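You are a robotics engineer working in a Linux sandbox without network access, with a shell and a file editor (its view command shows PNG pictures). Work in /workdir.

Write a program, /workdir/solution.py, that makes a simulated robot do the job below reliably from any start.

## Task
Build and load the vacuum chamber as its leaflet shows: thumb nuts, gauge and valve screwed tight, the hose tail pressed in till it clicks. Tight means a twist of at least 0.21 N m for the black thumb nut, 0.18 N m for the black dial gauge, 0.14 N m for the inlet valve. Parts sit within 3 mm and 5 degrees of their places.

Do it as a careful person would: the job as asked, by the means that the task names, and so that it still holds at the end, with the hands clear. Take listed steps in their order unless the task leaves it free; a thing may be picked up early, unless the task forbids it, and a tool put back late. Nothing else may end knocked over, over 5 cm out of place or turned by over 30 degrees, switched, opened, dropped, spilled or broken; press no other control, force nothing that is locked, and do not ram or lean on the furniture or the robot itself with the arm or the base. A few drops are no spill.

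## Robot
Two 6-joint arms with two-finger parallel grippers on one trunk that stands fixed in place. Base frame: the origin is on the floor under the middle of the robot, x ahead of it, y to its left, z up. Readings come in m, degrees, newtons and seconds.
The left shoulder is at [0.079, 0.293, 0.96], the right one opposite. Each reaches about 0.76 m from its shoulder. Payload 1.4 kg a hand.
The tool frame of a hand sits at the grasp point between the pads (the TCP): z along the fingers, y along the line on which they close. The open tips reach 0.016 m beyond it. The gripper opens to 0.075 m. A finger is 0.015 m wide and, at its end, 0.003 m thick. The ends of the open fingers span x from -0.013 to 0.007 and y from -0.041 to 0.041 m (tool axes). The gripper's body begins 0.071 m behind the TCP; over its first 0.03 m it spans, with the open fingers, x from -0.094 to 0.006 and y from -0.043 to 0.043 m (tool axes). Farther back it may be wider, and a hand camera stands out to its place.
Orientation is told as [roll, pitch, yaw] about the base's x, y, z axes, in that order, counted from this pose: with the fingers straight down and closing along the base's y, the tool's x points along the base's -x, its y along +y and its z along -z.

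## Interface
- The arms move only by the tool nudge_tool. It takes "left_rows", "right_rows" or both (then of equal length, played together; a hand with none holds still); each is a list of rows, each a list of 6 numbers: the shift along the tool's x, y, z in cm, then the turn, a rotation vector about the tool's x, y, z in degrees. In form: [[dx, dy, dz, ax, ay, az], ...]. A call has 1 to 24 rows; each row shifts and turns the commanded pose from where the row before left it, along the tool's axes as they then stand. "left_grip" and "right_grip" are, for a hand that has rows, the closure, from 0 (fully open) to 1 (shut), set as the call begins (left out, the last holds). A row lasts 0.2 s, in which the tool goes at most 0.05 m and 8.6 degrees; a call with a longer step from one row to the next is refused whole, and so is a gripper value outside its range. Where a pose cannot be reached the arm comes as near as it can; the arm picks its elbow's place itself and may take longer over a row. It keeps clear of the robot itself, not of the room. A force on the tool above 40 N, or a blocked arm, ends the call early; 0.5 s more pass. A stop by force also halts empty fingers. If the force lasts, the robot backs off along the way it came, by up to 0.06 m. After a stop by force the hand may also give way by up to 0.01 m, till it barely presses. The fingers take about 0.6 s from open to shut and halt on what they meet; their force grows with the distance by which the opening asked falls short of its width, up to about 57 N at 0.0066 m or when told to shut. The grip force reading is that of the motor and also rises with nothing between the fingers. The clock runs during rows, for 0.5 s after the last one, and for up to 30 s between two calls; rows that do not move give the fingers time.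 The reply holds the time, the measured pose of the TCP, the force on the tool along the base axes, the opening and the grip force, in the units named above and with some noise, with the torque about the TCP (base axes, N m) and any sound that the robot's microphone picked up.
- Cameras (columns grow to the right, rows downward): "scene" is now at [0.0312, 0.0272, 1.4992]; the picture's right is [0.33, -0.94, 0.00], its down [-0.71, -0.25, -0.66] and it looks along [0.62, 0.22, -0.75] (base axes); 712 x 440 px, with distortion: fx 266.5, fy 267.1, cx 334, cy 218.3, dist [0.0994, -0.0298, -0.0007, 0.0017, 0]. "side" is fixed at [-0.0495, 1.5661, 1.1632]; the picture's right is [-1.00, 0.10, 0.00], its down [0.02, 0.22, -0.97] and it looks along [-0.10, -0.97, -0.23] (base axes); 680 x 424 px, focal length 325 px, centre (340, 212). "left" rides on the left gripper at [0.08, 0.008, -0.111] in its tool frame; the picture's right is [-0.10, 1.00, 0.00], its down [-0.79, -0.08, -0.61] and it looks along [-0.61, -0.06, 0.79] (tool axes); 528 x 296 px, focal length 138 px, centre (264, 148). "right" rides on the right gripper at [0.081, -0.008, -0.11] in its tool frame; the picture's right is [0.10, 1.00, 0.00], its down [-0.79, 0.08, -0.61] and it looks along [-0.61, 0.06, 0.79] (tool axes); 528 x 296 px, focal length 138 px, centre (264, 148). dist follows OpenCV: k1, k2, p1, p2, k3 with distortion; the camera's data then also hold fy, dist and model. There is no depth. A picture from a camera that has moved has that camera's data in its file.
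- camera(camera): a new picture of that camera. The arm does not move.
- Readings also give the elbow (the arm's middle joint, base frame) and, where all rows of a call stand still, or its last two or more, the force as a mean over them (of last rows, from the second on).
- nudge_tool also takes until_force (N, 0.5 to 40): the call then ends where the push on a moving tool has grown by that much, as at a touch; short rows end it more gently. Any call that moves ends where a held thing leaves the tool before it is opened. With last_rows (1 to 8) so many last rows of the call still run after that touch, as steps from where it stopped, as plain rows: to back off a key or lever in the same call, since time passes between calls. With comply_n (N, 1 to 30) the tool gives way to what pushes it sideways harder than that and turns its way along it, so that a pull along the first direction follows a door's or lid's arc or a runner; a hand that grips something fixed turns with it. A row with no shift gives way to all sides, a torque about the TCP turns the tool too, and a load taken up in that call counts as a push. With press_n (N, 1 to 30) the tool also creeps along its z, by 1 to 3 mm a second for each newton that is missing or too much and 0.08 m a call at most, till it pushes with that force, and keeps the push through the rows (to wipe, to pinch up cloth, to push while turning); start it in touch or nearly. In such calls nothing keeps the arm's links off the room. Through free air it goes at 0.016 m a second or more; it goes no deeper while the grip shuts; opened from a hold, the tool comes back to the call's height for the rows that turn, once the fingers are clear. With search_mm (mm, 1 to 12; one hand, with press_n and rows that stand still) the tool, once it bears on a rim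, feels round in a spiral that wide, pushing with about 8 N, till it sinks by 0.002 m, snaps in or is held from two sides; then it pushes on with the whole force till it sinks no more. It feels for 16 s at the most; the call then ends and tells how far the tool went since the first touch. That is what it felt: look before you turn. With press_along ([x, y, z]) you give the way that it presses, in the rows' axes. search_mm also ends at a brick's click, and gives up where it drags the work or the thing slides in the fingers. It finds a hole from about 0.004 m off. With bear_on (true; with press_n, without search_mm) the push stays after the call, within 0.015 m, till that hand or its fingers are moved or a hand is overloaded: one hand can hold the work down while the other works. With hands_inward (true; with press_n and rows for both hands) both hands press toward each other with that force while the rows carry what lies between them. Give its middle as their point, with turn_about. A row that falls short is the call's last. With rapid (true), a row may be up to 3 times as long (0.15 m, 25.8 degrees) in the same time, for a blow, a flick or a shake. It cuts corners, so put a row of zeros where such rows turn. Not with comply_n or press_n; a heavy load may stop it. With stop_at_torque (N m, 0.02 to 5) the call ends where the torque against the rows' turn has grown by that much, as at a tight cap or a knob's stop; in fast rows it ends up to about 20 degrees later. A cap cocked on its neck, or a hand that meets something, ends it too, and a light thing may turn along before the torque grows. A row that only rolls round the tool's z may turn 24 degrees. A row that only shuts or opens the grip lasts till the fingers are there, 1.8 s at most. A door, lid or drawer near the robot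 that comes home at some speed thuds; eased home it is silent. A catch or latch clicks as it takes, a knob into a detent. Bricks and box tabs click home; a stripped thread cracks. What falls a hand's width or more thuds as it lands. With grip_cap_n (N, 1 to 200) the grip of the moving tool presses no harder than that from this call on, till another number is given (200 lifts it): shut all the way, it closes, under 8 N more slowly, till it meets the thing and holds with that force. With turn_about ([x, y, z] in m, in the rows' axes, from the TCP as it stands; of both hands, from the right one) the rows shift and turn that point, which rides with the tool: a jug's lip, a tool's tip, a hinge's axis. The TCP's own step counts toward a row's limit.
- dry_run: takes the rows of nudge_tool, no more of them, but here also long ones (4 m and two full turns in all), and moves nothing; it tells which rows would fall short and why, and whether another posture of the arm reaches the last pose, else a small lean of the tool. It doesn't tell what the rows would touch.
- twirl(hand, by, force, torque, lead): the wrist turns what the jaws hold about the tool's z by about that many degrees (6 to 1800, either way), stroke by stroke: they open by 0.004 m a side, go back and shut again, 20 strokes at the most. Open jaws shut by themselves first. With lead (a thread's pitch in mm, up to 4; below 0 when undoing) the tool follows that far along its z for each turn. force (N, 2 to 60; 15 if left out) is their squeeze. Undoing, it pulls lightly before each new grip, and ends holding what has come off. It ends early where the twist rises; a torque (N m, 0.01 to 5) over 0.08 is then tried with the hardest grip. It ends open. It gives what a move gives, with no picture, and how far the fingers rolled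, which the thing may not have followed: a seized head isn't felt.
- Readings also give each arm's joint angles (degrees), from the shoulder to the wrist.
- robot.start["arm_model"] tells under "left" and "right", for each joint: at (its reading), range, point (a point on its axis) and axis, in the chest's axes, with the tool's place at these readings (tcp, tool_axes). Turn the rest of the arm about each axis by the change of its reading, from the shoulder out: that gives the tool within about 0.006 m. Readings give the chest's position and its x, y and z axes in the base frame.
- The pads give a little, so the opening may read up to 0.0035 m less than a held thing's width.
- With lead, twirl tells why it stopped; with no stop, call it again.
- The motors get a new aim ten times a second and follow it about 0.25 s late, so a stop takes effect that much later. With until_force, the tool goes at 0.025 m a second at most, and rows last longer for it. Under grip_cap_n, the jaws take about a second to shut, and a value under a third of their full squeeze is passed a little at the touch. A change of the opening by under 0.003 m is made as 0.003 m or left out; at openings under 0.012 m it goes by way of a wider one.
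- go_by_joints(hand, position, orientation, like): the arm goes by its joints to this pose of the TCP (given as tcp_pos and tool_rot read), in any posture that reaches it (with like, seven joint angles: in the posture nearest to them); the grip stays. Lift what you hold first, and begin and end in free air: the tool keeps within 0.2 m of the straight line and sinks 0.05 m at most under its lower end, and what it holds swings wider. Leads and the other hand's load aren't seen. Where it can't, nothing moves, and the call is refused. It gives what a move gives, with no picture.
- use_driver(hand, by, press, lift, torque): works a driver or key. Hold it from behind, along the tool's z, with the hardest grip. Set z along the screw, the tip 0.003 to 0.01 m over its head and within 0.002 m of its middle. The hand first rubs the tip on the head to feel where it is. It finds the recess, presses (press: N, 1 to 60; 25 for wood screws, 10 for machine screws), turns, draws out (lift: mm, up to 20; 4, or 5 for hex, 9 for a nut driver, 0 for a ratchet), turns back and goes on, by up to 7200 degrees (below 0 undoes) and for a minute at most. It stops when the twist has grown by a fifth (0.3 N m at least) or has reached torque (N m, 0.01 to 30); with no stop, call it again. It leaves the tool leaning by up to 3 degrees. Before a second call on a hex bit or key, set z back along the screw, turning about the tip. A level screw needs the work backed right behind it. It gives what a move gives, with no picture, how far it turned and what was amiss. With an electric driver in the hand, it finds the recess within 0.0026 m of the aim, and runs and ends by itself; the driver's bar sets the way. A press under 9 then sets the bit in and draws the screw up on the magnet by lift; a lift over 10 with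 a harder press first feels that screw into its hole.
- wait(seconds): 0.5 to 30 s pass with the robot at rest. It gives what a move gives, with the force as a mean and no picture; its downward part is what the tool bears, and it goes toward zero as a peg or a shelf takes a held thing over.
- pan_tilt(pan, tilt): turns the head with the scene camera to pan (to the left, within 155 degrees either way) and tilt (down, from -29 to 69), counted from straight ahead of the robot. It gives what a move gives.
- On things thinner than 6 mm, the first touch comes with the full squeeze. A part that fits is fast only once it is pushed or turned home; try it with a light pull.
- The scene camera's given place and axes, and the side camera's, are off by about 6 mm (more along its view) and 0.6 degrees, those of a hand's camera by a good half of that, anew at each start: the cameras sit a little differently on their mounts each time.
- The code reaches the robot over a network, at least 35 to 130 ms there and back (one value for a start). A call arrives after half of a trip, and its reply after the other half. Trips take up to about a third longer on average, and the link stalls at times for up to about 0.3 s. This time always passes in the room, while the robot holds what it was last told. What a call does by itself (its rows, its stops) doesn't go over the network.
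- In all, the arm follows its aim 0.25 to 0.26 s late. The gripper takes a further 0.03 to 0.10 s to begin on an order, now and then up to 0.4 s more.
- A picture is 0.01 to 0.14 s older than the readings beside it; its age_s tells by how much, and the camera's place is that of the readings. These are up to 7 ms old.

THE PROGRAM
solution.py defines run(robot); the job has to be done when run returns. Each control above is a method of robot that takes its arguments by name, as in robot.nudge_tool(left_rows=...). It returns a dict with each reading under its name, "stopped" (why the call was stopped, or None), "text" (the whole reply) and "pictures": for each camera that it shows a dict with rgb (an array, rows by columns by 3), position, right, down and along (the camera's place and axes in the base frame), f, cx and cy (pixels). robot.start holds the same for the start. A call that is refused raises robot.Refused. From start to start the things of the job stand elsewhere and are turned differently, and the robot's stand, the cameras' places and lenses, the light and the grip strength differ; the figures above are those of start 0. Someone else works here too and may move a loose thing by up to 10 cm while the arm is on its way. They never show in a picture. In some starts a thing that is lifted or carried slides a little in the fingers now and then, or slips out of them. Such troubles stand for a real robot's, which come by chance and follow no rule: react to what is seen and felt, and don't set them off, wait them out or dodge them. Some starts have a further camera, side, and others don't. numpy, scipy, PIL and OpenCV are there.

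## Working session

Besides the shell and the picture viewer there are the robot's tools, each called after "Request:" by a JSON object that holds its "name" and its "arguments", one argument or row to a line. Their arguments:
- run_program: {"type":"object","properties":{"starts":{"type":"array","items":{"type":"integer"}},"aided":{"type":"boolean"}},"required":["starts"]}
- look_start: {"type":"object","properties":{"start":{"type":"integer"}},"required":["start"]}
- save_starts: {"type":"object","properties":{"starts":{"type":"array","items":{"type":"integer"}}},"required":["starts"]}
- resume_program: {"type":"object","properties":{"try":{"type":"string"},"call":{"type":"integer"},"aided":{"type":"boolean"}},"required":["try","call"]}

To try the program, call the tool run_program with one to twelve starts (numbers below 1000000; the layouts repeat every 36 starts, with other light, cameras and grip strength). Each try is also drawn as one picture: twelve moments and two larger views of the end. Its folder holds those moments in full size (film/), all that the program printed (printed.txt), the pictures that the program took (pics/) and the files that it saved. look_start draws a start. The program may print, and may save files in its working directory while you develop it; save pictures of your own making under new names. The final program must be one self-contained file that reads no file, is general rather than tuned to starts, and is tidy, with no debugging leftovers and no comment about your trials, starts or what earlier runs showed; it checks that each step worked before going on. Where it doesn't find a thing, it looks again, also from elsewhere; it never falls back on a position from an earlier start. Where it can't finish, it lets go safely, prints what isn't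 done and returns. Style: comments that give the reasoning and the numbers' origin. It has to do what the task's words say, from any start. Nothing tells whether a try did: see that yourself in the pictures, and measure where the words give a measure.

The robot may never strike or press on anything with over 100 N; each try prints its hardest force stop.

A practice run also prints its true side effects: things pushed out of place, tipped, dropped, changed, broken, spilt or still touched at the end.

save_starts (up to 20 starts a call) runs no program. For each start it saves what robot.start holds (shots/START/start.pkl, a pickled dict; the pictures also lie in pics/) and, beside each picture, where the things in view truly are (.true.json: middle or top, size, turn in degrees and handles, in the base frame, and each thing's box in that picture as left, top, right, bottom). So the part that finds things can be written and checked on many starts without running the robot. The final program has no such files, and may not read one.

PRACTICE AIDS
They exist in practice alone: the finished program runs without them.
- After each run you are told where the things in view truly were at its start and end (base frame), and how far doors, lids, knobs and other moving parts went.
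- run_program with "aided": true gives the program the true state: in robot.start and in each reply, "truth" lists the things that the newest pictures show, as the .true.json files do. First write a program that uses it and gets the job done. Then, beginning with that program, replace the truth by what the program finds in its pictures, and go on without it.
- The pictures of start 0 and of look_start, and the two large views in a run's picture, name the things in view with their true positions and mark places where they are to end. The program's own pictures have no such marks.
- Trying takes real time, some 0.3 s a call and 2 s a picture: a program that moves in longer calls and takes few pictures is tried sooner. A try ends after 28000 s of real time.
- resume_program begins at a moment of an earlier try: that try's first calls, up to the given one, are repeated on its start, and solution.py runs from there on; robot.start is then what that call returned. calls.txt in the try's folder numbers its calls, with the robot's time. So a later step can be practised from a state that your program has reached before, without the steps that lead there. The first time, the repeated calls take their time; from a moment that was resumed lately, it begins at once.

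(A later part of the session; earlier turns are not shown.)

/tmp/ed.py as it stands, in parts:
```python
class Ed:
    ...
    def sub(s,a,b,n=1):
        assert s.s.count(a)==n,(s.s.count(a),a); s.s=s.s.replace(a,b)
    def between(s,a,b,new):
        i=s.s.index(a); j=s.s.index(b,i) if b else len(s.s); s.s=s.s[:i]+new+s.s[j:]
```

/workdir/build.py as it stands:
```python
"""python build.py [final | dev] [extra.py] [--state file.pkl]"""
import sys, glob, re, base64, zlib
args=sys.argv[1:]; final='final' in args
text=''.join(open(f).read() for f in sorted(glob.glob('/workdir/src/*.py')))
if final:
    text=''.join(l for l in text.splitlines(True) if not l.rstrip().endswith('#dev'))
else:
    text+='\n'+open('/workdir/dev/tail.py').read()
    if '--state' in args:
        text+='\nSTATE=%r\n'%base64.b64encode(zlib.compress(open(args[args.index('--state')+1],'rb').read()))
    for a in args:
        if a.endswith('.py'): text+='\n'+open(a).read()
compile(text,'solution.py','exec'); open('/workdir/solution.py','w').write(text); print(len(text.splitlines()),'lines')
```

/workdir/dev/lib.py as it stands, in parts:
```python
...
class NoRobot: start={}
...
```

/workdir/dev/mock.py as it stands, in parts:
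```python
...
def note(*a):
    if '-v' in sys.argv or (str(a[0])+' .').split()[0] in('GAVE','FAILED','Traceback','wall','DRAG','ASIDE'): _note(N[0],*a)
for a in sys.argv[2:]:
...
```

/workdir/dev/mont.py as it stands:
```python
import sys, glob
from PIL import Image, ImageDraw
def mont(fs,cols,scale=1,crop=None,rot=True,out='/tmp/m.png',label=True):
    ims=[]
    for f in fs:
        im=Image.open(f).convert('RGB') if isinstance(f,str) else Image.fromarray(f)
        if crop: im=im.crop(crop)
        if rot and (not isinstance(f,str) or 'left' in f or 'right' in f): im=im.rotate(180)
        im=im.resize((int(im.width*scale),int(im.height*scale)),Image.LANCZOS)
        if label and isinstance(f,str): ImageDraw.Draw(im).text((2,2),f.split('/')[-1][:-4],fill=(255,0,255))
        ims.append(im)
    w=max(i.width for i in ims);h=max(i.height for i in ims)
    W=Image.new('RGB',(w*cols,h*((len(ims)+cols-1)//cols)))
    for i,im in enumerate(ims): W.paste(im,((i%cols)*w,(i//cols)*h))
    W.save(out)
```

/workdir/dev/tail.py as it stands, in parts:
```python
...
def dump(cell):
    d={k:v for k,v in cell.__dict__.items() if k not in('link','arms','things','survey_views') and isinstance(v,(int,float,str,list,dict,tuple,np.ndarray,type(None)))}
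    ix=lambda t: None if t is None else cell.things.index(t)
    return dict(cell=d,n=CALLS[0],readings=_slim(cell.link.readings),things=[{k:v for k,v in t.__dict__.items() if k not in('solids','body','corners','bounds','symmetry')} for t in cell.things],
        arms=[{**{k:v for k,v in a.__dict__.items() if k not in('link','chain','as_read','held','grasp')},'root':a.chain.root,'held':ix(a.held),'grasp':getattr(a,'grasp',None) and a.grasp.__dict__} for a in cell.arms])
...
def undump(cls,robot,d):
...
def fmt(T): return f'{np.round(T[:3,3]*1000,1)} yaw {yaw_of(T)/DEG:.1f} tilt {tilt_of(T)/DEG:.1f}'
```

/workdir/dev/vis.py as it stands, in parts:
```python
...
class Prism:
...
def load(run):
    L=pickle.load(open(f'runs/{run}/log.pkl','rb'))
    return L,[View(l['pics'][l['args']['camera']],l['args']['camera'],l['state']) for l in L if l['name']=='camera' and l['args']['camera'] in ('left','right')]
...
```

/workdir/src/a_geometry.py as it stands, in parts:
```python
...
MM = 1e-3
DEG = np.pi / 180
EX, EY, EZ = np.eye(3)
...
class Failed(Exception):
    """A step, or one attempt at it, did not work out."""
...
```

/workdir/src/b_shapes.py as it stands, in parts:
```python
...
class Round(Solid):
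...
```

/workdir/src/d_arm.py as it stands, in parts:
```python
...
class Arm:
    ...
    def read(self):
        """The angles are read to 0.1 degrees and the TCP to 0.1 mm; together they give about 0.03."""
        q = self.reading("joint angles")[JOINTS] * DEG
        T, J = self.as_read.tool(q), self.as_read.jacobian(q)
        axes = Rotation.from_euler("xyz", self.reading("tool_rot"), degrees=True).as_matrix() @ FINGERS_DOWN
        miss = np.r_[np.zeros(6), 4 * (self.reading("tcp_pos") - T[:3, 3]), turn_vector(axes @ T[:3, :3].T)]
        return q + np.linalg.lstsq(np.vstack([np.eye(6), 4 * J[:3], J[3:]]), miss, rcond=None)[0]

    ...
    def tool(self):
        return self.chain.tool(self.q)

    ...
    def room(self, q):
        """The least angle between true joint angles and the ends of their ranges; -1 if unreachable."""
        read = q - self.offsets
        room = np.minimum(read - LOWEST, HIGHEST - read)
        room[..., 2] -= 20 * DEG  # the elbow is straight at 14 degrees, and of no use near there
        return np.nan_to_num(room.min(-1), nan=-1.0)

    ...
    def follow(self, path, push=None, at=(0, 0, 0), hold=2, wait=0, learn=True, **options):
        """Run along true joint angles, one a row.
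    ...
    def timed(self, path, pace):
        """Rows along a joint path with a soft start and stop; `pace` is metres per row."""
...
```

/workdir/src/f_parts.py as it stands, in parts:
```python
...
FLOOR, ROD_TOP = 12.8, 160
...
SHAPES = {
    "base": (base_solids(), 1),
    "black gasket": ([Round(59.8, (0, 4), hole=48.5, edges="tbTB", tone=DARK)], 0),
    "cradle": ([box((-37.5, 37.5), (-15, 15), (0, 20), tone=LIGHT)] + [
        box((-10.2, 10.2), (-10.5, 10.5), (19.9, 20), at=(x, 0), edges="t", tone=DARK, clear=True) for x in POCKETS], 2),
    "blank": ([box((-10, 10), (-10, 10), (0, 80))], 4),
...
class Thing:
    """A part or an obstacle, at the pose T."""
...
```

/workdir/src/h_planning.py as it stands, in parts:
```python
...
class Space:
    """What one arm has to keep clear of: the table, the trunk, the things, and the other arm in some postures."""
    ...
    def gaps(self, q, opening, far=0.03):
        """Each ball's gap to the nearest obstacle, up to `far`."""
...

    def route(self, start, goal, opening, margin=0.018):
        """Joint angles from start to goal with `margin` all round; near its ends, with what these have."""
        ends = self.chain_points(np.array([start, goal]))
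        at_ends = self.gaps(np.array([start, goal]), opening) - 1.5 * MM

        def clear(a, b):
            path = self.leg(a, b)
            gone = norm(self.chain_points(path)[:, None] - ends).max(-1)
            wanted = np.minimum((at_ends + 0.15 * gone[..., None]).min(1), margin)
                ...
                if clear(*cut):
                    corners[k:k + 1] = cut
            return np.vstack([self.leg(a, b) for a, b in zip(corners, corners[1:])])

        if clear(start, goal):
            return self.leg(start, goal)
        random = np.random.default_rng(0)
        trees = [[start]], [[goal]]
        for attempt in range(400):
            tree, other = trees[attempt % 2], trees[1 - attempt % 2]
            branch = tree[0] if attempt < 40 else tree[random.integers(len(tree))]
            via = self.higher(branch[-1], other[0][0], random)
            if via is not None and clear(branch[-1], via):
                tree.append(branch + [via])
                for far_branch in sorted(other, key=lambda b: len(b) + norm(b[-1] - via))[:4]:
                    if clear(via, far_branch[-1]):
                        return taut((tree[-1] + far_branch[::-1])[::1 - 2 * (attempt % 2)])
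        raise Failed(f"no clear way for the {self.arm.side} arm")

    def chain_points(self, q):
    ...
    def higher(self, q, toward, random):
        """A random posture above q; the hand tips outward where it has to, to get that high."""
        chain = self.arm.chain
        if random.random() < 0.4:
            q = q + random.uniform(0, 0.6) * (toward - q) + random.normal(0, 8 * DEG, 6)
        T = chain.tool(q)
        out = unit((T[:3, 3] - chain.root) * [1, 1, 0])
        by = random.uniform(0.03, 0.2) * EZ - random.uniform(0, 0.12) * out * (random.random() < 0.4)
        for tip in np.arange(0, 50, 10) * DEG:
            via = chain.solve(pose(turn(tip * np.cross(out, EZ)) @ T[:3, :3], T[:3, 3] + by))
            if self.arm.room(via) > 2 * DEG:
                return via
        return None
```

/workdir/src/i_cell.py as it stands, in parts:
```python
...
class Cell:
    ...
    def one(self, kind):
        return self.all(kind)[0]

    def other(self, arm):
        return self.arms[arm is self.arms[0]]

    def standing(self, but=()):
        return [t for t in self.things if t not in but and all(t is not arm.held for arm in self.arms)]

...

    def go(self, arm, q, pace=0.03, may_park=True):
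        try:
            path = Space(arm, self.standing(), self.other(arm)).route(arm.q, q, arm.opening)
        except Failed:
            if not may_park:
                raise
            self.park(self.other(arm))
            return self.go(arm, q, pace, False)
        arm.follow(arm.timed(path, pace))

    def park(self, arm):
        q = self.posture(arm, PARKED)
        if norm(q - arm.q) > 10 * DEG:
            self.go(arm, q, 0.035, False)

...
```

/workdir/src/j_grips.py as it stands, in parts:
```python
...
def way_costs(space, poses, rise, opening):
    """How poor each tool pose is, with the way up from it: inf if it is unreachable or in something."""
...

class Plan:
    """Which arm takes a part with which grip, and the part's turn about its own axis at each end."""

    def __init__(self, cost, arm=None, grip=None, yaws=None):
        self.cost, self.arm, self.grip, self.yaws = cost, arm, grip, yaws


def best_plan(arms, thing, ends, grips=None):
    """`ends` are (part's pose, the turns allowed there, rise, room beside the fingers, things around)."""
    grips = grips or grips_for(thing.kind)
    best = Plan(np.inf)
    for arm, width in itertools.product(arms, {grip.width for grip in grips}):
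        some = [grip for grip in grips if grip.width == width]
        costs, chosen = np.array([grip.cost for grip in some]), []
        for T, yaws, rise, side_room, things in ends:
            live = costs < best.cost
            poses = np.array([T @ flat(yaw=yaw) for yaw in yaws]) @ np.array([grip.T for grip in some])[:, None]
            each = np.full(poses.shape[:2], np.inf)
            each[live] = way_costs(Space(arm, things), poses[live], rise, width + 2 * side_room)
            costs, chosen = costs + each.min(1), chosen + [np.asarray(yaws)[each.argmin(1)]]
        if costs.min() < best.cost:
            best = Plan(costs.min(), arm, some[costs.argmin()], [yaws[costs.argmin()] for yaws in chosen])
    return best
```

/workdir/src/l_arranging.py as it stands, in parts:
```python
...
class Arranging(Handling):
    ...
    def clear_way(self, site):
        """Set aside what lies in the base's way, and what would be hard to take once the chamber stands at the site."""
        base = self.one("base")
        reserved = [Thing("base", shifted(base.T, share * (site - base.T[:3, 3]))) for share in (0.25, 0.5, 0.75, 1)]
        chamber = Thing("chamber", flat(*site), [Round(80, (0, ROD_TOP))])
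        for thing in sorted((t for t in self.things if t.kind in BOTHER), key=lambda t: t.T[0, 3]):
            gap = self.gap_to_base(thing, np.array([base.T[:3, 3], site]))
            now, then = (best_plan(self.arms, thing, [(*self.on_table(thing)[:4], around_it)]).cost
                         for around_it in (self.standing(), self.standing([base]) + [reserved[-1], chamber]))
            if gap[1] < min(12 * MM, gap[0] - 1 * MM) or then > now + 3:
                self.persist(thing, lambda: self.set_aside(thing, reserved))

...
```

```bash
cd /workdir && cat > /tmp/x.py <<'EOF'
_route=Space.route
def route(s,a,b,o,**k):
    try: return _route(s,a,b,o,**k)
    except Failed:
        g=s.gaps(np.array([a,b]),o); print('NOWAY',N[0],s.arm.side,a/DEG,b/DEG,o,g.min(1),g.argmin(1),s.arm.room(a)/DEG,fmt(s.arm.chain.tool(a)))
        pickle.dump((a,b,o,s.arm.side,dump(CELL[0])),open(f'/tmp/noway_{S}_{N[0]}.pkl','wb')); raise
Space.route=route
CELL=[0]; _i=Cell.__init__
def init(s,r): _i(s,r); CELL[0]=s
Cell.__init__=init
EOF
cat /tmp/x.py > dev/noway.py; (OMP_NUM_THREADS=1 python dev/mock.py 4 dev/t9.py dev/noway.py 2>&1 | grep -v "^ \|^$" | tail -30 &  OMP_NUM_THREADS=1 python dev/mock.py 6 dev/t9.py dev/noway.py 2>&1 | grep -v "^ \|^$"| tail -30; wait)
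```

```text
2 DRAG right 3.32 47.00 [-135.    3.    0.] [ 36.53 -27.16  29.8 ]
NOWAY 504 left [ 27.7   30.72  80.87  38.07  83.65 -11.69] [ 22.53  19.24 130.07  15.37  99.57  31.24] 0.046000000000000006 [0.02 0.01] [ 60 116] 49.92837735257957 [488.5  64.3 923.5] yaw -39.1 tilt 149.1
NOWAY 504 left [ 27.7   30.72  80.87  38.07  83.65 -11.69] [ 22.53  19.24 130.07  15.37  99.57  31.24] 0.046000000000000006 [0.02 0.01] [ 60 116] 49.92837735257957 [488.5  64.3 923.5] yaw -39.1 tilt 149.1
504 FAILED no clear way for the left arm
1070 wall 69.06 cpu 68.38
calls 1070 sim s 2265
2 DRAG left 3.65 47.00 [-60. -26.   0.] [35.56 28.41 29.8 ]
NOWAY 87 right [ 67.81  32.61 112.15  -4.72 103.25   8.51] [ 10.84  14.36 122.96  13.26  96.15  10.76] 0.075 [0.02 0.  ] [138  60] 42.84625975931419 [267.6 124.8 807. ] yaw 40.9 tilt 138.3
NOWAY 500 left [32.24 34.88 74.39 41.18 98.15 14.  ] [ 50.5   35.3  103.47  31.91  82.4  -38.88] 0.046000000000000006 [0.01 0.01] [ 13 119] 46.820680881012 [492.7  42.5 922.4] yaw -16.0 tilt 149.4
NOWAY 500 left [32.24 34.88 74.39 41.18 98.15 14.  ] [ 50.5   35.3  103.47  31.91  82.4  -38.88] 0.046000000000000006 [0.01 0.01] [ 13 119] 46.820680881012 [492.7  42.5 922.4] yaw -16.0 tilt 149.4
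500 FAILED no clear way for the left arm
NOWAY 508 left [-55.3   -1.58  88.67  67.23  89.8   -0.92] [ 52.29  38.53  98.2   38.52  86.33 -37.56] 0.054000000000000006 [0.03 0.01] [  0 123] 20.76875342602653 [ 241.4  562.2 1060.6] yaw 55.3 tilt 154.3
NOWAY 508 left [-55.3   -1.58  88.67  67.23  89.8   -0.92] [ 52.29  38.53  98.2   38.52  86.33 -37.56] 0.054000000000000006 [0.03 0.01] [  0 123] 20.76875342602653 [ 241.4  562.2 1060.6] yaw 55.3 tilt 154.3
508 FAILED no clear way for the left arm
NOWAY 514 left [-55.3   -1.58  88.67  67.23  89.8   -0.92] [ 52.29  38.53  98.2   38.52  86.33 -37.56] 0.054000000000000006 [0.03 0.01] [  0 123] 20.76875342602653 [ 241.4  562.2 1060.6] yaw 55.3 tilt 154.3
NOWAY 514 left [-55.3   -1.58  88.67  67.23  89.8   -0.92] [ 52.29  38.53  98.2   38.52  86.33 -37.56] 0.054000000000000006 [0.03 0.01] [  0 123] 20.76875342602653 [ 241.4  562.2 1060.6] yaw 55.3 tilt 154.3
514 FAILED no clear way for the left arm
514 GAVE UP nut no clear way for the left arm
NOWAY 956 right [40.6  45.02 59.52 68.12 88.93 -2.6 ] [-55.34  -1.53  88.59  67.94  89.86  -0.31] 0.016000000000000004 [-0.    0.03] [84  0] 19.883654268381672 [398.   -8.9 899.2] yaw 54.6 tilt 172.6
956 Traceback (most recent call last):
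Failed: no clear way for the right arm
Traceback (most recent call last):
Failed: no clear way for the right arm
956 wall 122.31 cpu 121.04
calls 956 sim s 1981
```

```bash
cd /workdir && cat > /tmp/y.py <<'EOF'
exec(open('/workdir/dev/lib.py').read())
for f in sorted(glob.glob('/tmp/noway_*.pkl')):
    a,b,o,side,d=pickle.load(open(f,'rb')); c=undump(Job,NoRobot(),d); arm=c.arms[side=='right']
    print(f,arm.held and arm.held.kind,fmt(arm.chain.tool(b)),'other',fmt(c.other(arm).tool))
    for t in c.standing():
        g=Space(arm,[t]).gaps(np.array([a,b]),o)
        if g.min()<.02: print('   ',t.kind,fmt(t.T),g.min(1)*1000,g.argmin(1),g.shape)
EOF
python /tmp/y.py
```

```text
/tmp/noway_4_500.pkl None [308.8   6.7 785.9] yaw -90.0 tilt 168.0 other [ 240.3 -560.4 1059.4] yaw -54.9 tilt 155.0
    base [421.1  43.4 740. ] yaw -89.2 tilt 0.0 [18.34 13.5 ] [13 55] (2, 139)
    lid [421.1  43.4 871. ] yaw -89.2 tilt 0.0 [29.58  5.96] [ 60 119] (2, 139)
    red gasket [421.1  43.4 860.8] yaw 61.3 tilt 0.0 [30.   11.56] [  0 123] (2, 139)
    tube [421.1  43.4 756.8] yaw 60.6 tilt 0.0 [30.   15.65] [ 0 56] (2, 139)
    nut [495.1  44.4 880.3] yaw 104.1 tilt 0.0 [12.84 29.77] [13 13] (2, 139)
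    washer [374.2 -13.9 877. ] yaw 140.9 tilt 0.0 [30.   10.25] [  0 115] (2, 139)
    nut [308.8   3.6 740. ] yaw 0.0 tilt 0.0 [30.   17.32] [ 0 13] (2, 139)
/tmp/noway_4_508.pkl None [306.    8.2 785.5] yaw -90.0 tilt 174.0 other [ 240.3 -560.4 1059.4] yaw -54.9 tilt 155.0
    base [421.1  43.4 740. ] yaw -89.2 tilt 0.0 [30.   11.47] [ 0 55] (2, 139)
    lid [421.1  43.4 871. ] yaw -89.2 tilt 0.0 [30.    8.85] [  0 123] (2, 139)
    red gasket [421.1  43.4 860.8] yaw 61.3 tilt 0.0 [30.   16.48] [  0 123] (2, 139)
    tube [421.1  43.4 756.8] yaw 60.6 tilt 0.0 [30.   16.38] [ 0 56] (2, 139)
    washer [374.2 -13.9 877. ] yaw 140.9 tilt 0.0 [30.   14.23] [  0 119] (2, 139)
    nut [306.   6. 740.] yaw 0.0 tilt 0.0 [30.   19.66] [ 0 12] (2, 139)
/tmp/noway_4_514.pkl None [306.    8.2 785.5] yaw -90.0 tilt 174.0 other [ 240.3 -560.4 1059.4] yaw -54.9 tilt 155.0
    base [421.1  43.4 740. ] yaw -89.2 tilt 0.0 [30.   11.47] [ 0 55] (2, 139)
    lid [421.1  43.4 871. ] yaw -89.2 tilt 0.0 [30.    8.85] [  0 123] (2, 139)
    red gasket [421.1  43.4 860.8] yaw 61.3 tilt 0.0 [30.   16.48] [  0 123] (2, 139)
    tube [421.1  43.4 756.8] yaw 60.6 tilt 0.0 [30.   16.38] [ 0 56] (2, 139)
    washer [374.2 -13.9 877. ] yaw 140.9 tilt 0.0 [30.   14.23] [  0 119] (2, 139)
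    nut [306.   6. 740.] yaw 0.0 tilt 0.0 [30.   19.66] [ 0 12] (2, 139)
/tmp/noway_4_87.pkl None [ 431.1 -238.8  845.9] yaw -1.5 tilt 150.0 other [415.9  51.6 813.6] yaw -94.0 tilt 150.5
    base [421.1  43.4 740. ] yaw -89.2 tilt 0.0 [18.18 30.  ] [138   0] (2, 139)
    lid [ 556.5 -176.4  752. ] yaw -88.0 tilt 0.0 [18.18 30.  ] [138   0] (2, 139)
    red gasket [621. 460. 740.] yaw 112.0 tilt 0.0 [18.18 30.  ] [138   0] (2, 139)
    black gasket [421.1  43.4 752.8] yaw 60.4 tilt 0.0 [18.18 30.  ] [138   0] (2, 139)
    cradle [421.1  43.4 752.8] yaw -89.2 tilt 0.0 [18.18 30.  ] [138   0] (2, 139)
    sinker [332. 151. 740.] yaw 0.0 tilt 0.0 [18.18 30.  ] [138   0] (2, 139)
    tube [576. 284. 740.] yaw 72.0 tilt 0.0 [18.18 30.  ] [138   0] (2, 139)
    nut [401. 299. 740.] yaw 62.0 tilt 0.0 [18.18 30.  ] [138   0] (2, 139)
    tray [ 370. -200.  740.] yaw -91.5 tilt 0.0 [18.18 30.  ] [138   0] (2, 139)
    washer [373.  -88.6 766. ] yaw -91.5 tilt 0.0 [18.18 30.  ] [138   0] (2, 139)
    washer [ 371.5 -144.3  766. ] yaw -91.5 tilt 0.0 [18.18 30.  ] [138   0] (2, 139)
    washer [ 370. -200.  766.] yaw -91.5 tilt 0.0 [18.18 30.  ] [138   0] (2, 139)
    ring [ 368.5 -255.7  766. ] yaw -91.5 tilt 0.0 [18.18 30.  ] [138   0] (2, 139)
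    ring [ 367.  -311.4  766. ] yaw -91.5 tilt 0.0 [18.18 30.  ] [138   0] (2, 139)
    gauge [438.3 -96.4 758. ] yaw -91.5 tilt 0.0 [18.18 30.  ] [138   0] (2, 139)
    valve [ 436.8 -154.   758. ] yaw -91.5 tilt 0.0 [18.18 30.  ] [138   0] (2, 139)
    tail [ 435.6 -197.8  758. ] yaw -91.5 tilt 0.0 [18.18 30.  ] [138   0] (2, 139)
    blank [ 434.5 -238.8  745. ] yaw -91.5 tilt 0.0 [18.18 28.22] [138  60] (2, 139)
    blank [ 433.3 -283.3  745. ] yaw -91.5 tilt 0.0 [18.18  4.98] [138  60] (2, 139)
    blank [ 432.1 -327.8  745. ] yaw -91.5 tilt 0.0 [18.18 30.  ] [138   0] (2, 139)
    battens [373. 428. 740.] yaw 0.0 tilt 0.0 [18.18 30.  ] [138   0] (2, 139)
    clutter [ 370. -200.  740.] yaw -91.5 tilt 0.0 [18.18 30.  ] [138   0] (2, 139)
    nut [308.8   3.6 740. ] yaw 0.0 tilt 0.0 [18.18 30.  ] [138   0] (2, 139)
    nut [600.9 133.1 740. ] yaw 0.0 tilt 0.0 [18.18 30.  ] [138   0] (2, 139)
/tmp/noway_4_956.pkl None [ 240. -560. 1060.] yaw -55.0 tilt 155.0 other [ 238.7  558.1 1059.3] yaw 55.1 tilt 155.6
    base [421.1  43.4 740. ] yaw -89.2 tilt 0.0 [10.99 30.  ] [29  0] (2, 139)
    lid [421.1  43.4 871. ] yaw -89.2 tilt 0.0 [ 6.13 30.  ] [60  0] (2, 139)
    red gasket [421.1  43.4 860.8] yaw 61.3 tilt 0.0 [12.57 30.  ] [13  0] (2, 139)
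    tube [421.1  43.4 756.8] yaw 60.6 tilt 0.0 [16.78 30.  ] [13  0] (2, 139)
    washer [374.2 -13.9 877. ] yaw 140.9 tilt 0.0 [ 7.86 30.  ] [13  0] (2, 139)
    ring [421.5  11.4 885.7] yaw 121.2 tilt 0.0 [10.25 30.  ] [66  0] (2, 139)
    gauge [420.6  75.4 892.7] yaw -175.6 tilt 0.0 [ 0.38 30.  ] [52  0] (2, 139)
    valve [421.5  11.4 892.9] yaw 143.2 tilt 0.0 [-3.43 30.  ] [84  0] (2, 139)
    tail [421.5  11.4 936.6] yaw 143.2 tilt 0.0 [ 0.34 30.  ] [96  0] (2, 139)
    nut [374.2 -13.9 879. ] yaw -82.5 tilt 0.0 [ 0.9 30. ] [23  0] (2, 139)
/tmp/noway_6_504.pkl None [349.4 185.5 786.1] yaw 10.0 tilt 162.0 other [ 241.  -560.3 1059.6] yaw -53.7 tilt 154.9
    base [415.1  60.8 740. ] yaw -87.5 tilt 0.0 [21.07 19.02] [ 60 102] (2, 139)
    lid [415.1  60.8 871. ] yaw -87.5 tilt 0.0 [30.   12.81] [  0 116] (2, 139)
    nut [489.   63.9 880.3] yaw 105.6 tilt 0.0 [15.   29.87] [60 13] (2, 139)
    washer [365.1 115.4 877. ] yaw 143.0 tilt 0.0 [30.   16.82] [  0 116] (2, 139)
    nut [353.3 186.2 740. ] yaw 0.0 tilt 0.0 [30.   17.34] [ 0 60] (2, 139)
```

```bash
cd /workdir && cat > /tmp/e.py <<'EOF'
exec(open('dev/ed.py').read())
with Ed('src/h_planning.py') as e:
    e.sub('def route(self, start, goal, opening, margin=0.018):','def route(self, start, goal, opening, margin):')
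    e.sub('for attempt in range(400):','for attempt in range(240):')
    e.sub('''        by = random.uniform(0.03, 0.2) * EZ - random.uniform(0, 0.12) * out * (random.random() < 0.4)
''','''        by = random.uniform(0.03, 0.2) * (EZ + np.r_[random.normal(0, 0.25, 2), 0] * (random.random() < 0.5))
        by -= random.uniform(0, 0.12) * out * (random.random() < 0.3)
''')
with Ed('src/i_cell.py') as e:
    e.between('    def go(self','    def park','''    def go(self, arm, q, pace=0.03, may_park=True):
        """Go round the things with a wide margin; failing that, with the other arm parked, or with a narrow one."""
        for margin in (0.018, 0.018, 0.008) if may_park else (0.018, 0.008):
            path = Space(arm, self.standing(), self.other(arm)).route(arm.q, q, arm.opening, margin)
            if path is not None:
                return arm.follow(arm.timed(path, pace))
            note("  no way", arm.side, margin)  #dev
            if may_park:
                self.park(self.other(arm))
        raise Failed(f"no clear way for the {arm.side} arm")

''')
with Ed('src/h_planning.py') as e:
    e.sub('''        raise Failed(f"no clear way for the {self.arm.side} arm")
''','''        return None
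''')
with Ed('src/j_grips.py') as e:
    e.sub('''            each[live] = way_costs(Space(arm, things), poses[live]''','''            each[live] = way_costs(Space(arm, things + overhangs(things)), poses[live]''')
    e.sub('''class Plan:''','''def overhangs(things):
    """The room under the fitted lid and its nuts: a hand can't come down into it."""
    rim = SHAPES["lid"][0][0].corners / MM
    return [Thing("overhang", t.T, [Prism(rim, (-130, 0))]) for t in things if t.kind == "lid" and t.fitted]


class Plan:''')
    e.sub('The room under the fitted lid and its nuts:','The room under the fitted lid:')
with Ed('src/l_arranging.py') as e:
    e.sub('[Round(80, (0, ROD_TOP))]','[Round(86, (0, ROD_TOP))]')
EOF
python /tmp/e.py; sed -i "s/'DRAG','ASIDE'/'DRAG','ASIDE','no'/" dev/mock.py; (OMP_NUM_THREADS=1 python dev/mock.py 4 dev/t9.py 2>&1 | grep -v "^ \|^$" | tail -30 &  OMP_NUM_THREADS=1 python dev/mock.py 6 dev/t9.py 2>&1 | grep -v "^ \|^$"| tail -30; wait)
```

```text
2 DRAG right 3.32 47.00 [-135.    3.    0.] [ 36.53 -27.16  29.8 ]
1040   no way right 0.02
1040   no way right 0.01
1040 Traceback (most recent call last):
Failed: no clear way for the right arm
Traceback (most recent call last):
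Failed: no clear way for the right arm
1040 wall 67.79 cpu 66.86
calls 1040 sim s 2261
2 DRAG left 3.65 47.00 [-60. -26.   0.] [35.56 28.41 29.8 ]
93   no way right 0.02
1064 wall 70.59 cpu 69.26
calls 1064 sim s 2298
```

```bash
cd /workdir && python build.py dev/t9.py && rm -rf backups/034 && cp -r src backups/034
```

```text
2556 lines
```

Request:
{"name": "run_program", "arguments": {
  "starts": [1,4,6,9,14,16,2,3],
  "aided": true
}}

```text
start 1: the program ran to its end; ended at 668 s after 318 calls; force stops 0; side effects: none; picture: runs/034_start1/film.png
truly, at the start (base frame, m): chamber base middle [0.426, 0.148, 0.82], turned -89.0 degrees; flat black gasket middle [0.334, 0.484, 0.754], turned -85.0 degrees; red rim gasket middle [0.6, 0.456, 0.745], turned 88.0 degrees; clear chamber tube middle [0.5, 0.309, 0.795], turned -91.0 degrees; white blank cradle middle [0.575, 0.138, 0.75], turned 177.0 degrees; steel sinker weight middle [0.275, 0.343, 0.752], turned 21.0 degrees; chamber lid middle [0.511, -0.138, 0.76], turned -91.0 degrees; maple pen blank middle [0.374, -0.221, 0.785], turned -95.0 degrees; maple pen blank middle [0.37, -0.266, 0.785], turned -95.0 degrees; maple pen blank middle [0.366, -0.311, 0.785], turned -95.0 degrees; wide steel washer middle [0.322, -0.066, 0.767], turned -95.0 degrees; wide steel washer middle [0.317, -0.122, 0.767], turned -95.0 degrees; wide steel washer middle [0.312, -0.178, 0.767], turned -95.0 degrees; blue sealing ring middle [0.307, -0.233, 0.767], turned -95.0 degrees; blue sealing ring middle [0.302, -0.289, 0.767], turned -95.0 degrees; black thumb nut middle [0.551, -0.003, 0.747], turned -97.0 degrees
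truly, at the end (base frame, m): chamber base middle [0.39, 0.077, 0.82], turned -88.0 degrees; flat black gasket middle [0.39, 0.078, 0.755], turned -128.0 degrees; red rim gasket middle [0.6, 0.456, 0.745], turned 88.0 degrees; clear chamber tube middle [0.454, 0.297, 0.801], turned -128.0 degrees; white blank cradle middle [0.389, 0.076, 0.763], turned 93.0 degrees; steel sinker weight middle [0.39, 0.256, 0.752], turned 93.0 degrees; chamber lid middle [0.511, -0.138, 0.76], turned -91.0 degrees; maple pen blank middle [0.375, -0.221, 0.785], turned -95.0 degrees; maple pen blank middle [0.389, 0.076, 0.797], turned 3.0 degrees; maple pen blank middle [0.39, 0.053, 0.797], turned 3.0 degrees; wide steel washer middle [0.322, -0.065, 0.767], turned -95.0 degrees; wide steel washer middle [0.317, -0.121, 0.767], turned -95.0 degrees; wide steel washer middle [0.312, -0.177, 0.767], turned -95.0 degrees; blue sealing ring middle [0.307, -0.233, 0.767], turned -95.0 degrees; blue sealing ring middle [0.302, -0.289, 0.767], turned -95.0 degrees; black thumb nut middle [0.551, -0.003, 0.747], turned -97.0 degrees

start 4: the program ran to its end; ended at 1084 s after 604 calls; force stops 0; side effects: none; picture: runs/034_start4/film.png
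truly, at the start (base frame, m): chamber base middle [0.479, 0.066, 0.82], turned -90.0 degrees; flat black gasket middle [0.373, 0.428, 0.754], turned -88.0 degrees; red rim gasket middle [0.621, 0.46, 0.745], turned 112.0 degrees; clear chamber tube middle [0.576, 0.284, 0.795], turned 72.0 degrees; white blank cradle middle [0.417, 0.221, 0.75], turned 128.0 degrees; steel sinker weight middle [0.332, 0.151, 0.752], turned 0.0 degrees; chamber lid middle [0.569, -0.176, 0.76], turned -88.0 degrees; maple pen blank middle [0.436, -0.24, 0.785], turned -91.0 degrees; maple pen blank middle [0.435, -0.285, 0.785], turned -91.0 degrees; maple pen blank middle [0.434, -0.33, 0.785], turned -91.0 degrees; wide steel washer middle [0.373, -0.088, 0.767], turned -91.0 degrees; wide steel washer middle [0.372, -0.144, 0.767], turned -91.0 degrees; wide steel washer middle [0.37, -0.2, 0.767], turned -91.0 degrees; blue sealing ring middle [0.369, -0.256, 0.767], turned -91.0 degrees; blue sealing ring middle [0.368, -0.312, 0.767], turned -91.0 degrees; black thumb nut middle [0.401, 0.299, 0.747], turned 62.0 degrees
truly, at the end (base frame, m): chamber base middle [0.41, 0.079, 0.82], turned -87.0 degrees; flat black gasket middle [0.41, 0.079, 0.755], turned -130.0 degrees; red rim gasket middle [0.621, 0.46, 0.745], turned 112.0 degrees; clear chamber tube middle [0.402, 0.086, 0.817], turned 21.0 degrees; white blank cradle middle [0.406, 0.079, 0.77], turned 92.0 degrees; steel sinker weight middle [0.427, 0.078, 0.789], turned -116.0 degrees; chamber lid middle [0.569, -0.176, 0.76], turned -88.0 degrees; maple pen blank middle [0.387, 0.101, 0.799], turned 2.0 degrees; maple pen blank middle [0.386, 0.079, 0.797], turned 2.0 degrees; maple pen blank middle [0.504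, -0.272, 0.75], turned 75.0 degrees; wide steel washer middle [0.373, -0.088, 0.767], turned -91.0 degrees; wide steel washer middle [0.371, -0.144, 0.767], turned -91.0 degrees; wide steel washer middle [0.37, -0.2, 0.767], turned -91.0 degrees; blue sealing ring middle [0.369, -0.256, 0.767], turned -91.0 degrees; blue sealing ring middle [0.368, -0.312, 0.767], turned -91.0 degrees; black thumb nut middle [0.401, 0.299, 0.747], turned 62.0 degrees

start 6: the program ran to its end; ended at 3280 s after 1431 calls; force stops 0; side effects: none; picture: runs/034_start6/film.png
truly, at the start (base frame, m): chamber base middle [0.552, 0.057, 0.82], turned -88.0 degrees; flat black gasket middle [0.43, 0.413, 0.754], turned -75.0 degrees; red rim gasket middle [0.704, 0.379, 0.745], turned -173.0 degrees; clear chamber tube middle [0.643, 0.232, 0.795], turned 91.0 degrees; white blank cradle middle [0.533, 0.249, 0.75], turned 71.0 degrees; steel sinker weight middle [0.36, 0.281, 0.752], turned -99.0 degrees; chamber lid middle [0.62, -0.193, 0.76], turned -108.0 degrees; maple pen blank middle [0.466, -0.293, 0.785], turned -84.0 degrees; maple pen blank middle [0.471, -0.338, 0.785], turned -84.0 degrees; maple pen blank middle [0.476, -0.383, 0.785], turned -84.0 degrees; wide steel washer middle [0.384, -0.152, 0.767], turned -84.0 degrees; wide steel washer middle [0.39, -0.207, 0.767], turned -84.0 degrees; wide steel washer middle [0.396, -0.263, 0.767], turned -84.0 degrees; blue sealing ring middle [0.403, -0.319, 0.767], turned -84.0 degrees; blue sealing ring middle [0.409, -0.374, 0.767], turned -84.0 degrees; black thumb nut middle [0.405, 0.174, 0.747], turned 133.0 degrees
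truly, at the end (base frame, m): chamber base middle [0.415, -0.016, 0.82], turned -85.0 degrees; flat black gasket middle [0.415, -0.016, 0.755], turned -122.0 degrees; red rim gasket middle [0.415, -0.016, 0.866], turned 131.0 degrees; clear chamber tube middle [0.414, -0.016, 0.812], turned 55.0 degrees; white blank cradle middle [0.414, -0.017, 0.763], turned -85.0 degrees; steel sinker weight middle [0.416, -0.019, 0.842], turned 95.0 degrees; chamber lid middle [0.428, -0.015, 0.879], turned -85.0 degrees; maple pen blank middle [0.412, 0.006, 0.797], turned 6.0 degrees; maple pen blank middle [0.414, -0.016, 0.797], turned 6.0 degrees; maple pen blank middle [0.417, -0.041, 0.797], turned 6.0 degrees; black thumb nut middle [0.372, -0.077, 0.886], turned 99.0 degrees; black thumb nut middle [0.488, -0.01, 0.886], turned -127.0 degrees; black thumb nut middle [0.362, 0.036, 0.888], turned 138.0 degrees; black dial gauge middle [0.413, 0.015, 0.917], turned -141.0 degrees; inlet valve middle [0.415, -0.052, 0.905], turned -46.0 degrees; push-in hose tail middle [0.46, -0.252, 0.769], turned -80.0 degrees

start 9: the program ran to its end; ended at 3360 s after 1418 calls; force stops 0; side effects: none; picture: runs/034_start9/film.png
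truly, at the start (base frame, m): chamber base middle [0.493, 0.124, 0.82], turned -94.0 degrees; flat black gasket middle [0.389, 0.496, 0.754], turned -85.0 degrees; red rim gasket middle [0.583, 0.507, 0.745], turned 89.0 degrees; clear chamber tube middle [0.552, 0.371, 0.795], turned -94.0 degrees; white blank cradle middle [0.329, 0.352, 0.75], turned -17.0 degrees; steel sinker weight middle [0.319, 0.254, 0.752], turned -106.0 degrees; chamber lid middle [0.56, -0.084, 0.76], turned -72.0 degrees; maple pen blank middle [0.387, -0.224, 0.785], turned -84.0 degrees; maple pen blank middle [0.391, -0.269, 0.785], turned -84.0 degrees; maple pen blank middle [0.396, -0.314, 0.785], turned -84.0 degrees; wide steel washer middle [0.305, -0.082, 0.767], turned -84.0 degrees; wide steel washer middle [0.311, -0.137, 0.767], turned -84.0 degrees; wide steel washer middle [0.317, -0.193, 0.767], turned -84.0 degrees; blue sealing ring middle [0.323, -0.249, 0.767], turned -84.0 degrees; blue sealing ring middle [0.328, -0.304, 0.767], turned -84.0 degrees; black thumb nut middle [0.386, 0.279, 0.747], turned -132.0 degrees
truly, at the end (base frame, m): chamber base middle [0.381, 0.066, 0.82], turned -91.0 degrees; flat black gasket middle [0.381, 0.067, 0.755], turned -148.0 degrees; red rim gasket middle [0.381, 0.068, 0.866], turned 29.0 degrees; clear chamber tube middle [0.381, 0.068, 0.812], turned -145.0 degrees; white blank cradle middle [0.38, 0.066, 0.763], turned -91.0 degrees; steel sinker weight middle [0.378, 0.066, 0.842], turned -91.0 degrees; chamber lid middle [0.394, 0.066, 0.879], turned -91.0 degrees; maple pen blank middle [0.38, 0.091, 0.797], turned -1.0 degrees; maple pen blank middle [0.38, 0.066, 0.797], turned -1.0 degrees; maple pen blank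 middle [0.379, 0.043, 0.797], turned 0.0 degrees; blue sealing ring middle [0.381, 0.098, 0.886], turned -47.0 degrees; black thumb nut middle [0.334, 0.124, 0.886], turned -169.0 degrees; black thumb nut middle [0.455, 0.065, 0.886], turned -146.0 degrees; black thumb nut middle [0.332, 0.011, 0.886], turned -177.0 degrees; black dial gauge middle [0.382, 0.098, 0.917], turned -130.0 degrees; inlet valve middle [0.376, 0.033, 0.905], turned -81.0 degrees

start 14: the program ran to its end; ended at 2985 s after 1341 calls; force stops 0; side effects: none; picture: runs/034_start14/film.png
truly, at the start (base frame, m): chamber base middle [0.482, 0.129, 0.82], turned -179.0 degrees; flat black gasket middle [0.35, 0.462, 0.754], turned -95.0 degrees; red rim gasket middle [0.656, 0.472, 0.745], turned 103.0 degrees; clear chamber tube middle [0.567, 0.324, 0.795], turned -174.0 degrees; white blank cradle middle [0.337, 0.307, 0.75], turned -47.0 degrees; steel sinker weight middle [0.32, 0.099, 0.752], turned 167.0 degrees; chamber lid middle [0.59, -0.152, 0.76], turned -90.0 degrees; maple pen blank middle [0.441, -0.179, 0.785], turned -90.0 degrees; maple pen blank middle [0.441, -0.224, 0.785], turned -90.0 degrees; maple pen blank middle [0.441, -0.269, 0.785], turned -90.0 degrees; wide steel washer middle [0.374, -0.03, 0.767], turned -90.0 degrees; wide steel washer middle [0.374, -0.086, 0.767], turned -90.0 degrees; wide steel washer middle [0.375, -0.142, 0.767], turned -90.0 degrees; blue sealing ring middle [0.375, -0.198, 0.767], turned -90.0 degrees; blue sealing ring middle [0.375, -0.254, 0.767], turned -90.0 degrees; black thumb nut middle [0.3, 0.0, 0.747], turned -129.0 degrees
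truly, at the end (base frame, m): chamber base middle [0.435, 0.112, 0.82], turned -180.0 degrees; flat black gasket middle [0.435, 0.112, 0.755], turned 155.0 degrees; red rim gasket middle [0.436, 0.113, 0.866], turned 53.0 degrees; clear chamber tube middle [0.434, 0.113, 0.812], turned 147.0 degrees; white blank cradle middle [0.435, 0.111, 0.763], turned 1.0 degrees; steel sinker weight middle [0.434, 0.113, 0.842], turned -180.0 degrees; chamber lid middle [0.435, 0.099, 0.879], turned -180.0 degrees; maple pen blank middle [0.458, 0.112, 0.797], turned 1.0 degrees; maple pen blank middle [0.435, 0.112, 0.797], turned -87.0 degrees; maple pen blank middle [0.411, 0.111, 0.797], turned -90.0 degrees; blue sealing ring middle [0.467, 0.111, 0.886], turned -29.0 degrees; black thumb nut middle [0.491, 0.16, 0.886], turned -113.0 degrees; black thumb nut middle [0.436, 0.038, 0.886], turned -78.0 degrees; black thumb nut middle [0.378, 0.159, 0.886], turned 141.0 degrees; black dial gauge middle [0.439, -0.034, 0.787], turned -89.0 degrees; inlet valve middle [0.398, 0.109, 0.905], turned -67.0 degrees

start 16: the program ran to its end; ended at 3506 s after 1539 calls; force stops 0; side effects: none; picture: runs/034_start16/film.png
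truly, at the start (base frame, m): chamber base middle [0.48, 0.07, 0.82], turned -90.0 degrees; flat black gasket middle [0.356, 0.419, 0.754], turned -88.0 degrees; red rim gasket middle [0.621, 0.426, 0.745], turned 175.0 degrees; clear chamber tube middle [0.573, 0.255, 0.795], turned 89.0 degrees; white blank cradle middle [0.43, 0.218, 0.75], turned -65.0 degrees; steel sinker weight middle [0.319, 0.239, 0.752], turned 61.0 degrees; chamber lid middle [0.566, -0.175, 0.76], turned -90.0 degrees; maple pen blank middle [0.404, -0.287, 0.785], turned -93.0 degrees; maple pen blank middle [0.401, -0.332, 0.785], turned -93.0 degrees; maple pen blank middle [0.399, -0.377, 0.785], turned -93.0 degrees; wide steel washer middle [0.345, -0.134, 0.767], turned -93.0 degrees; wide steel washer middle [0.342, -0.19, 0.767], turned -93.0 degrees; wide steel washer middle [0.339, -0.246, 0.767], turned -93.0 degrees; blue sealing ring middle [0.337, -0.302, 0.767], turned -93.0 degrees; blue sealing ring middle [0.334, -0.358, 0.767], turned -93.0 degrees; black thumb nut middle [0.503, -0.063, 0.747], turned 6.0 degrees
truly, at the end (base frame, m):

start 2: the program ran to its end; ended at 874 s after 433 calls; force stops 0; side effects: none; picture: runs/034_start2/film.png
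truly, at the start (base frame, m): chamber base middle [0.621, 0.117, 0.82], turned -177.0 degrees; flat black gasket middle [0.523, 0.481, 0.754], turned -107.0 degrees; red rim gasket middle [0.696, 0.448, 0.745], turned 88.0 degrees; clear chamber tube middle [0.682, 0.307, 0.795], turned -98.0 degrees; white blank cradle middle [0.524, 0.277, 0.75], turned 105.0 degrees; steel sinker weight middle [0.456, 0.155, 0.752], turned 69.0 degrees; chamber lid middle [0.678, -0.107, 0.76], turned -86.0 degrees; maple pen blank middle [0.53, -0.198, 0.785], turned -83.0 degrees; maple pen blank middle [0.536, -0.243, 0.785], turned -83.0 degrees; maple pen blank middle [0.541, -0.288, 0.785], turned -83.0 degrees; wide steel washer middle [0.447, -0.057, 0.767], turned -83.0 degrees; wide steel washer middle [0.454, -0.113, 0.767], turned -83.0 degrees; wide steel washer middle [0.46, -0.168, 0.767], turned -83.0 degrees; blue sealing ring middle [0.467, -0.224, 0.767], turned -83.0 degrees; blue sealing ring middle [0.474, -0.28, 0.767], turned -83.0 degrees; black thumb nut middle [0.535, 0.371, 0.747], turned 170.0 degrees
truly, at the end (base frame, m): chamber base middle [0.461, 0.094, 0.82], turned -175.0 degrees; flat black gasket middle [0.46, 0.094, 0.755], turned -167.0 degrees; red rim gasket middle [0.696, 0.448, 0.745], turned 88.0 degrees; clear chamber tube middle [0.472, 0.095, 0.822], turned -112.0 degrees; white blank cradle middle [0.461, 0.094, 0.763], turned -175.0 degrees; steel sinker weight middle [0.377, 0.09, 0.766], turned -173.0 degrees; chamber lid middle [0.678, -0.107, 0.76], turned -86.0 degrees; maple pen blank middle [0.467, 0.095, 0.783], turned -85.0 degrees; maple pen blank middle [0.572, 0.096, 0.758], turned -56.0 degrees; maple pen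 blank middle [0.591, -0.244, 0.75], turned -102.0 degrees; wide steel washer middle [0.442, -0.034, 0.767], turned -85.0 degrees; wide steel washer middle [0.447, -0.09, 0.767], turned -85.0 degrees; wide steel washer middle [0.452, -0.145, 0.767], turned -85.0 degrees; blue sealing ring middle [0.457, -0.201, 0.767], turned -85.0 degrees; blue sealing ring middle [0.462, -0.257, 0.767], turned -85.0 degrees; black thumb nut middle [0.535, 0.371, 0.747], turned 170.0 degrees

start 3: the program ran to its end; ended at 641 s after 313 calls; force stops 0; side effects: none; picture: runs/034_start3/film.png
truly, at the start (base frame, m): chamber base middle [0.622, 0.029, 0.82], turned -93.0 degrees; flat black gasket middle [0.493, 0.371, 0.754], turned -104.0 degrees; red rim gasket middle [0.672, 0.371, 0.745], turned 175.0 degrees; clear chamber tube middle [0.583, 0.213, 0.795], turned 100.0 degrees; white blank cradle middle [0.463, 0.177, 0.75], turned -103.0 degrees; steel sinker weight middle [0.393, 0.147, 0.752], turned 111.0 degrees; chamber lid middle [0.653, -0.24, 0.76], turned -96.0 degrees; maple pen blank middle [0.52, -0.322, 0.785], turned -91.0 degrees; maple pen blank middle [0.519, -0.367, 0.785], turned -91.0 degrees; maple pen blank middle [0.518, -0.412, 0.785], turned -91.0 degrees; wide steel washer middle [0.457, -0.17, 0.767], turned -91.0 degrees; wide steel washer middle [0.456, -0.226, 0.767], turned -91.0 degrees; wide steel washer middle [0.455, -0.282, 0.767], turned -91.0 degrees; blue sealing ring middle [0.453, -0.338, 0.767], turned -91.0 degrees; black thumb nut middle [0.449, 0.056, 0.747], turned 28.0 degrees; black thumb nut middle [0.636, -0.111, 0.747], turned -124.0 degrees
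truly, at the end (base frame, m): chamber base middle [0.467, -0.016, 0.82], turned -99.0 degrees; flat black gasket middle [0.469, -0.017, 0.755], turned -155.0 degrees; red rim gasket middle [0.672, 0.371, 0.745], turned 175.0 degrees; clear chamber tube middle [0.468, -0.017, 0.812], turned 64.0 degrees; white blank cradle middle [0.468, -0.017, 0.763], turned -100.0 degrees; steel sinker weight middle [0.469, -0.016, 0.785], turned 80.0 degrees; chamber lid middle [0.653, -0.24, 0.76], turned -96.0 degrees; maple pen blank middle [0.498, -0.341, 0.785], turned -82.0 degrees; maple pen blank middle [0.505, -0.385, 0.785], turned -84.0 degrees; maple pen blank middle [0.511, -0.43, 0.785], turned -82.0 degrees; wide steel washer middle [0.412, -0.202, 0.767], turned -82.0 degrees; wide steel washer middle [0.42, -0.257, 0.767], turned -82.0 degrees; wide steel washer middle [0.428, -0.312, 0.767], turned -82.0 degrees; blue sealing ring middle [0.437, -0.368, 0.767], turned -81.0 degrees; blue sealing ring middle [0.445, -0.423, 0.767], turned -81.0 degrees; black thumb nut middle [0.394, 0.26, 0.747], turned 47.0 degrees
```

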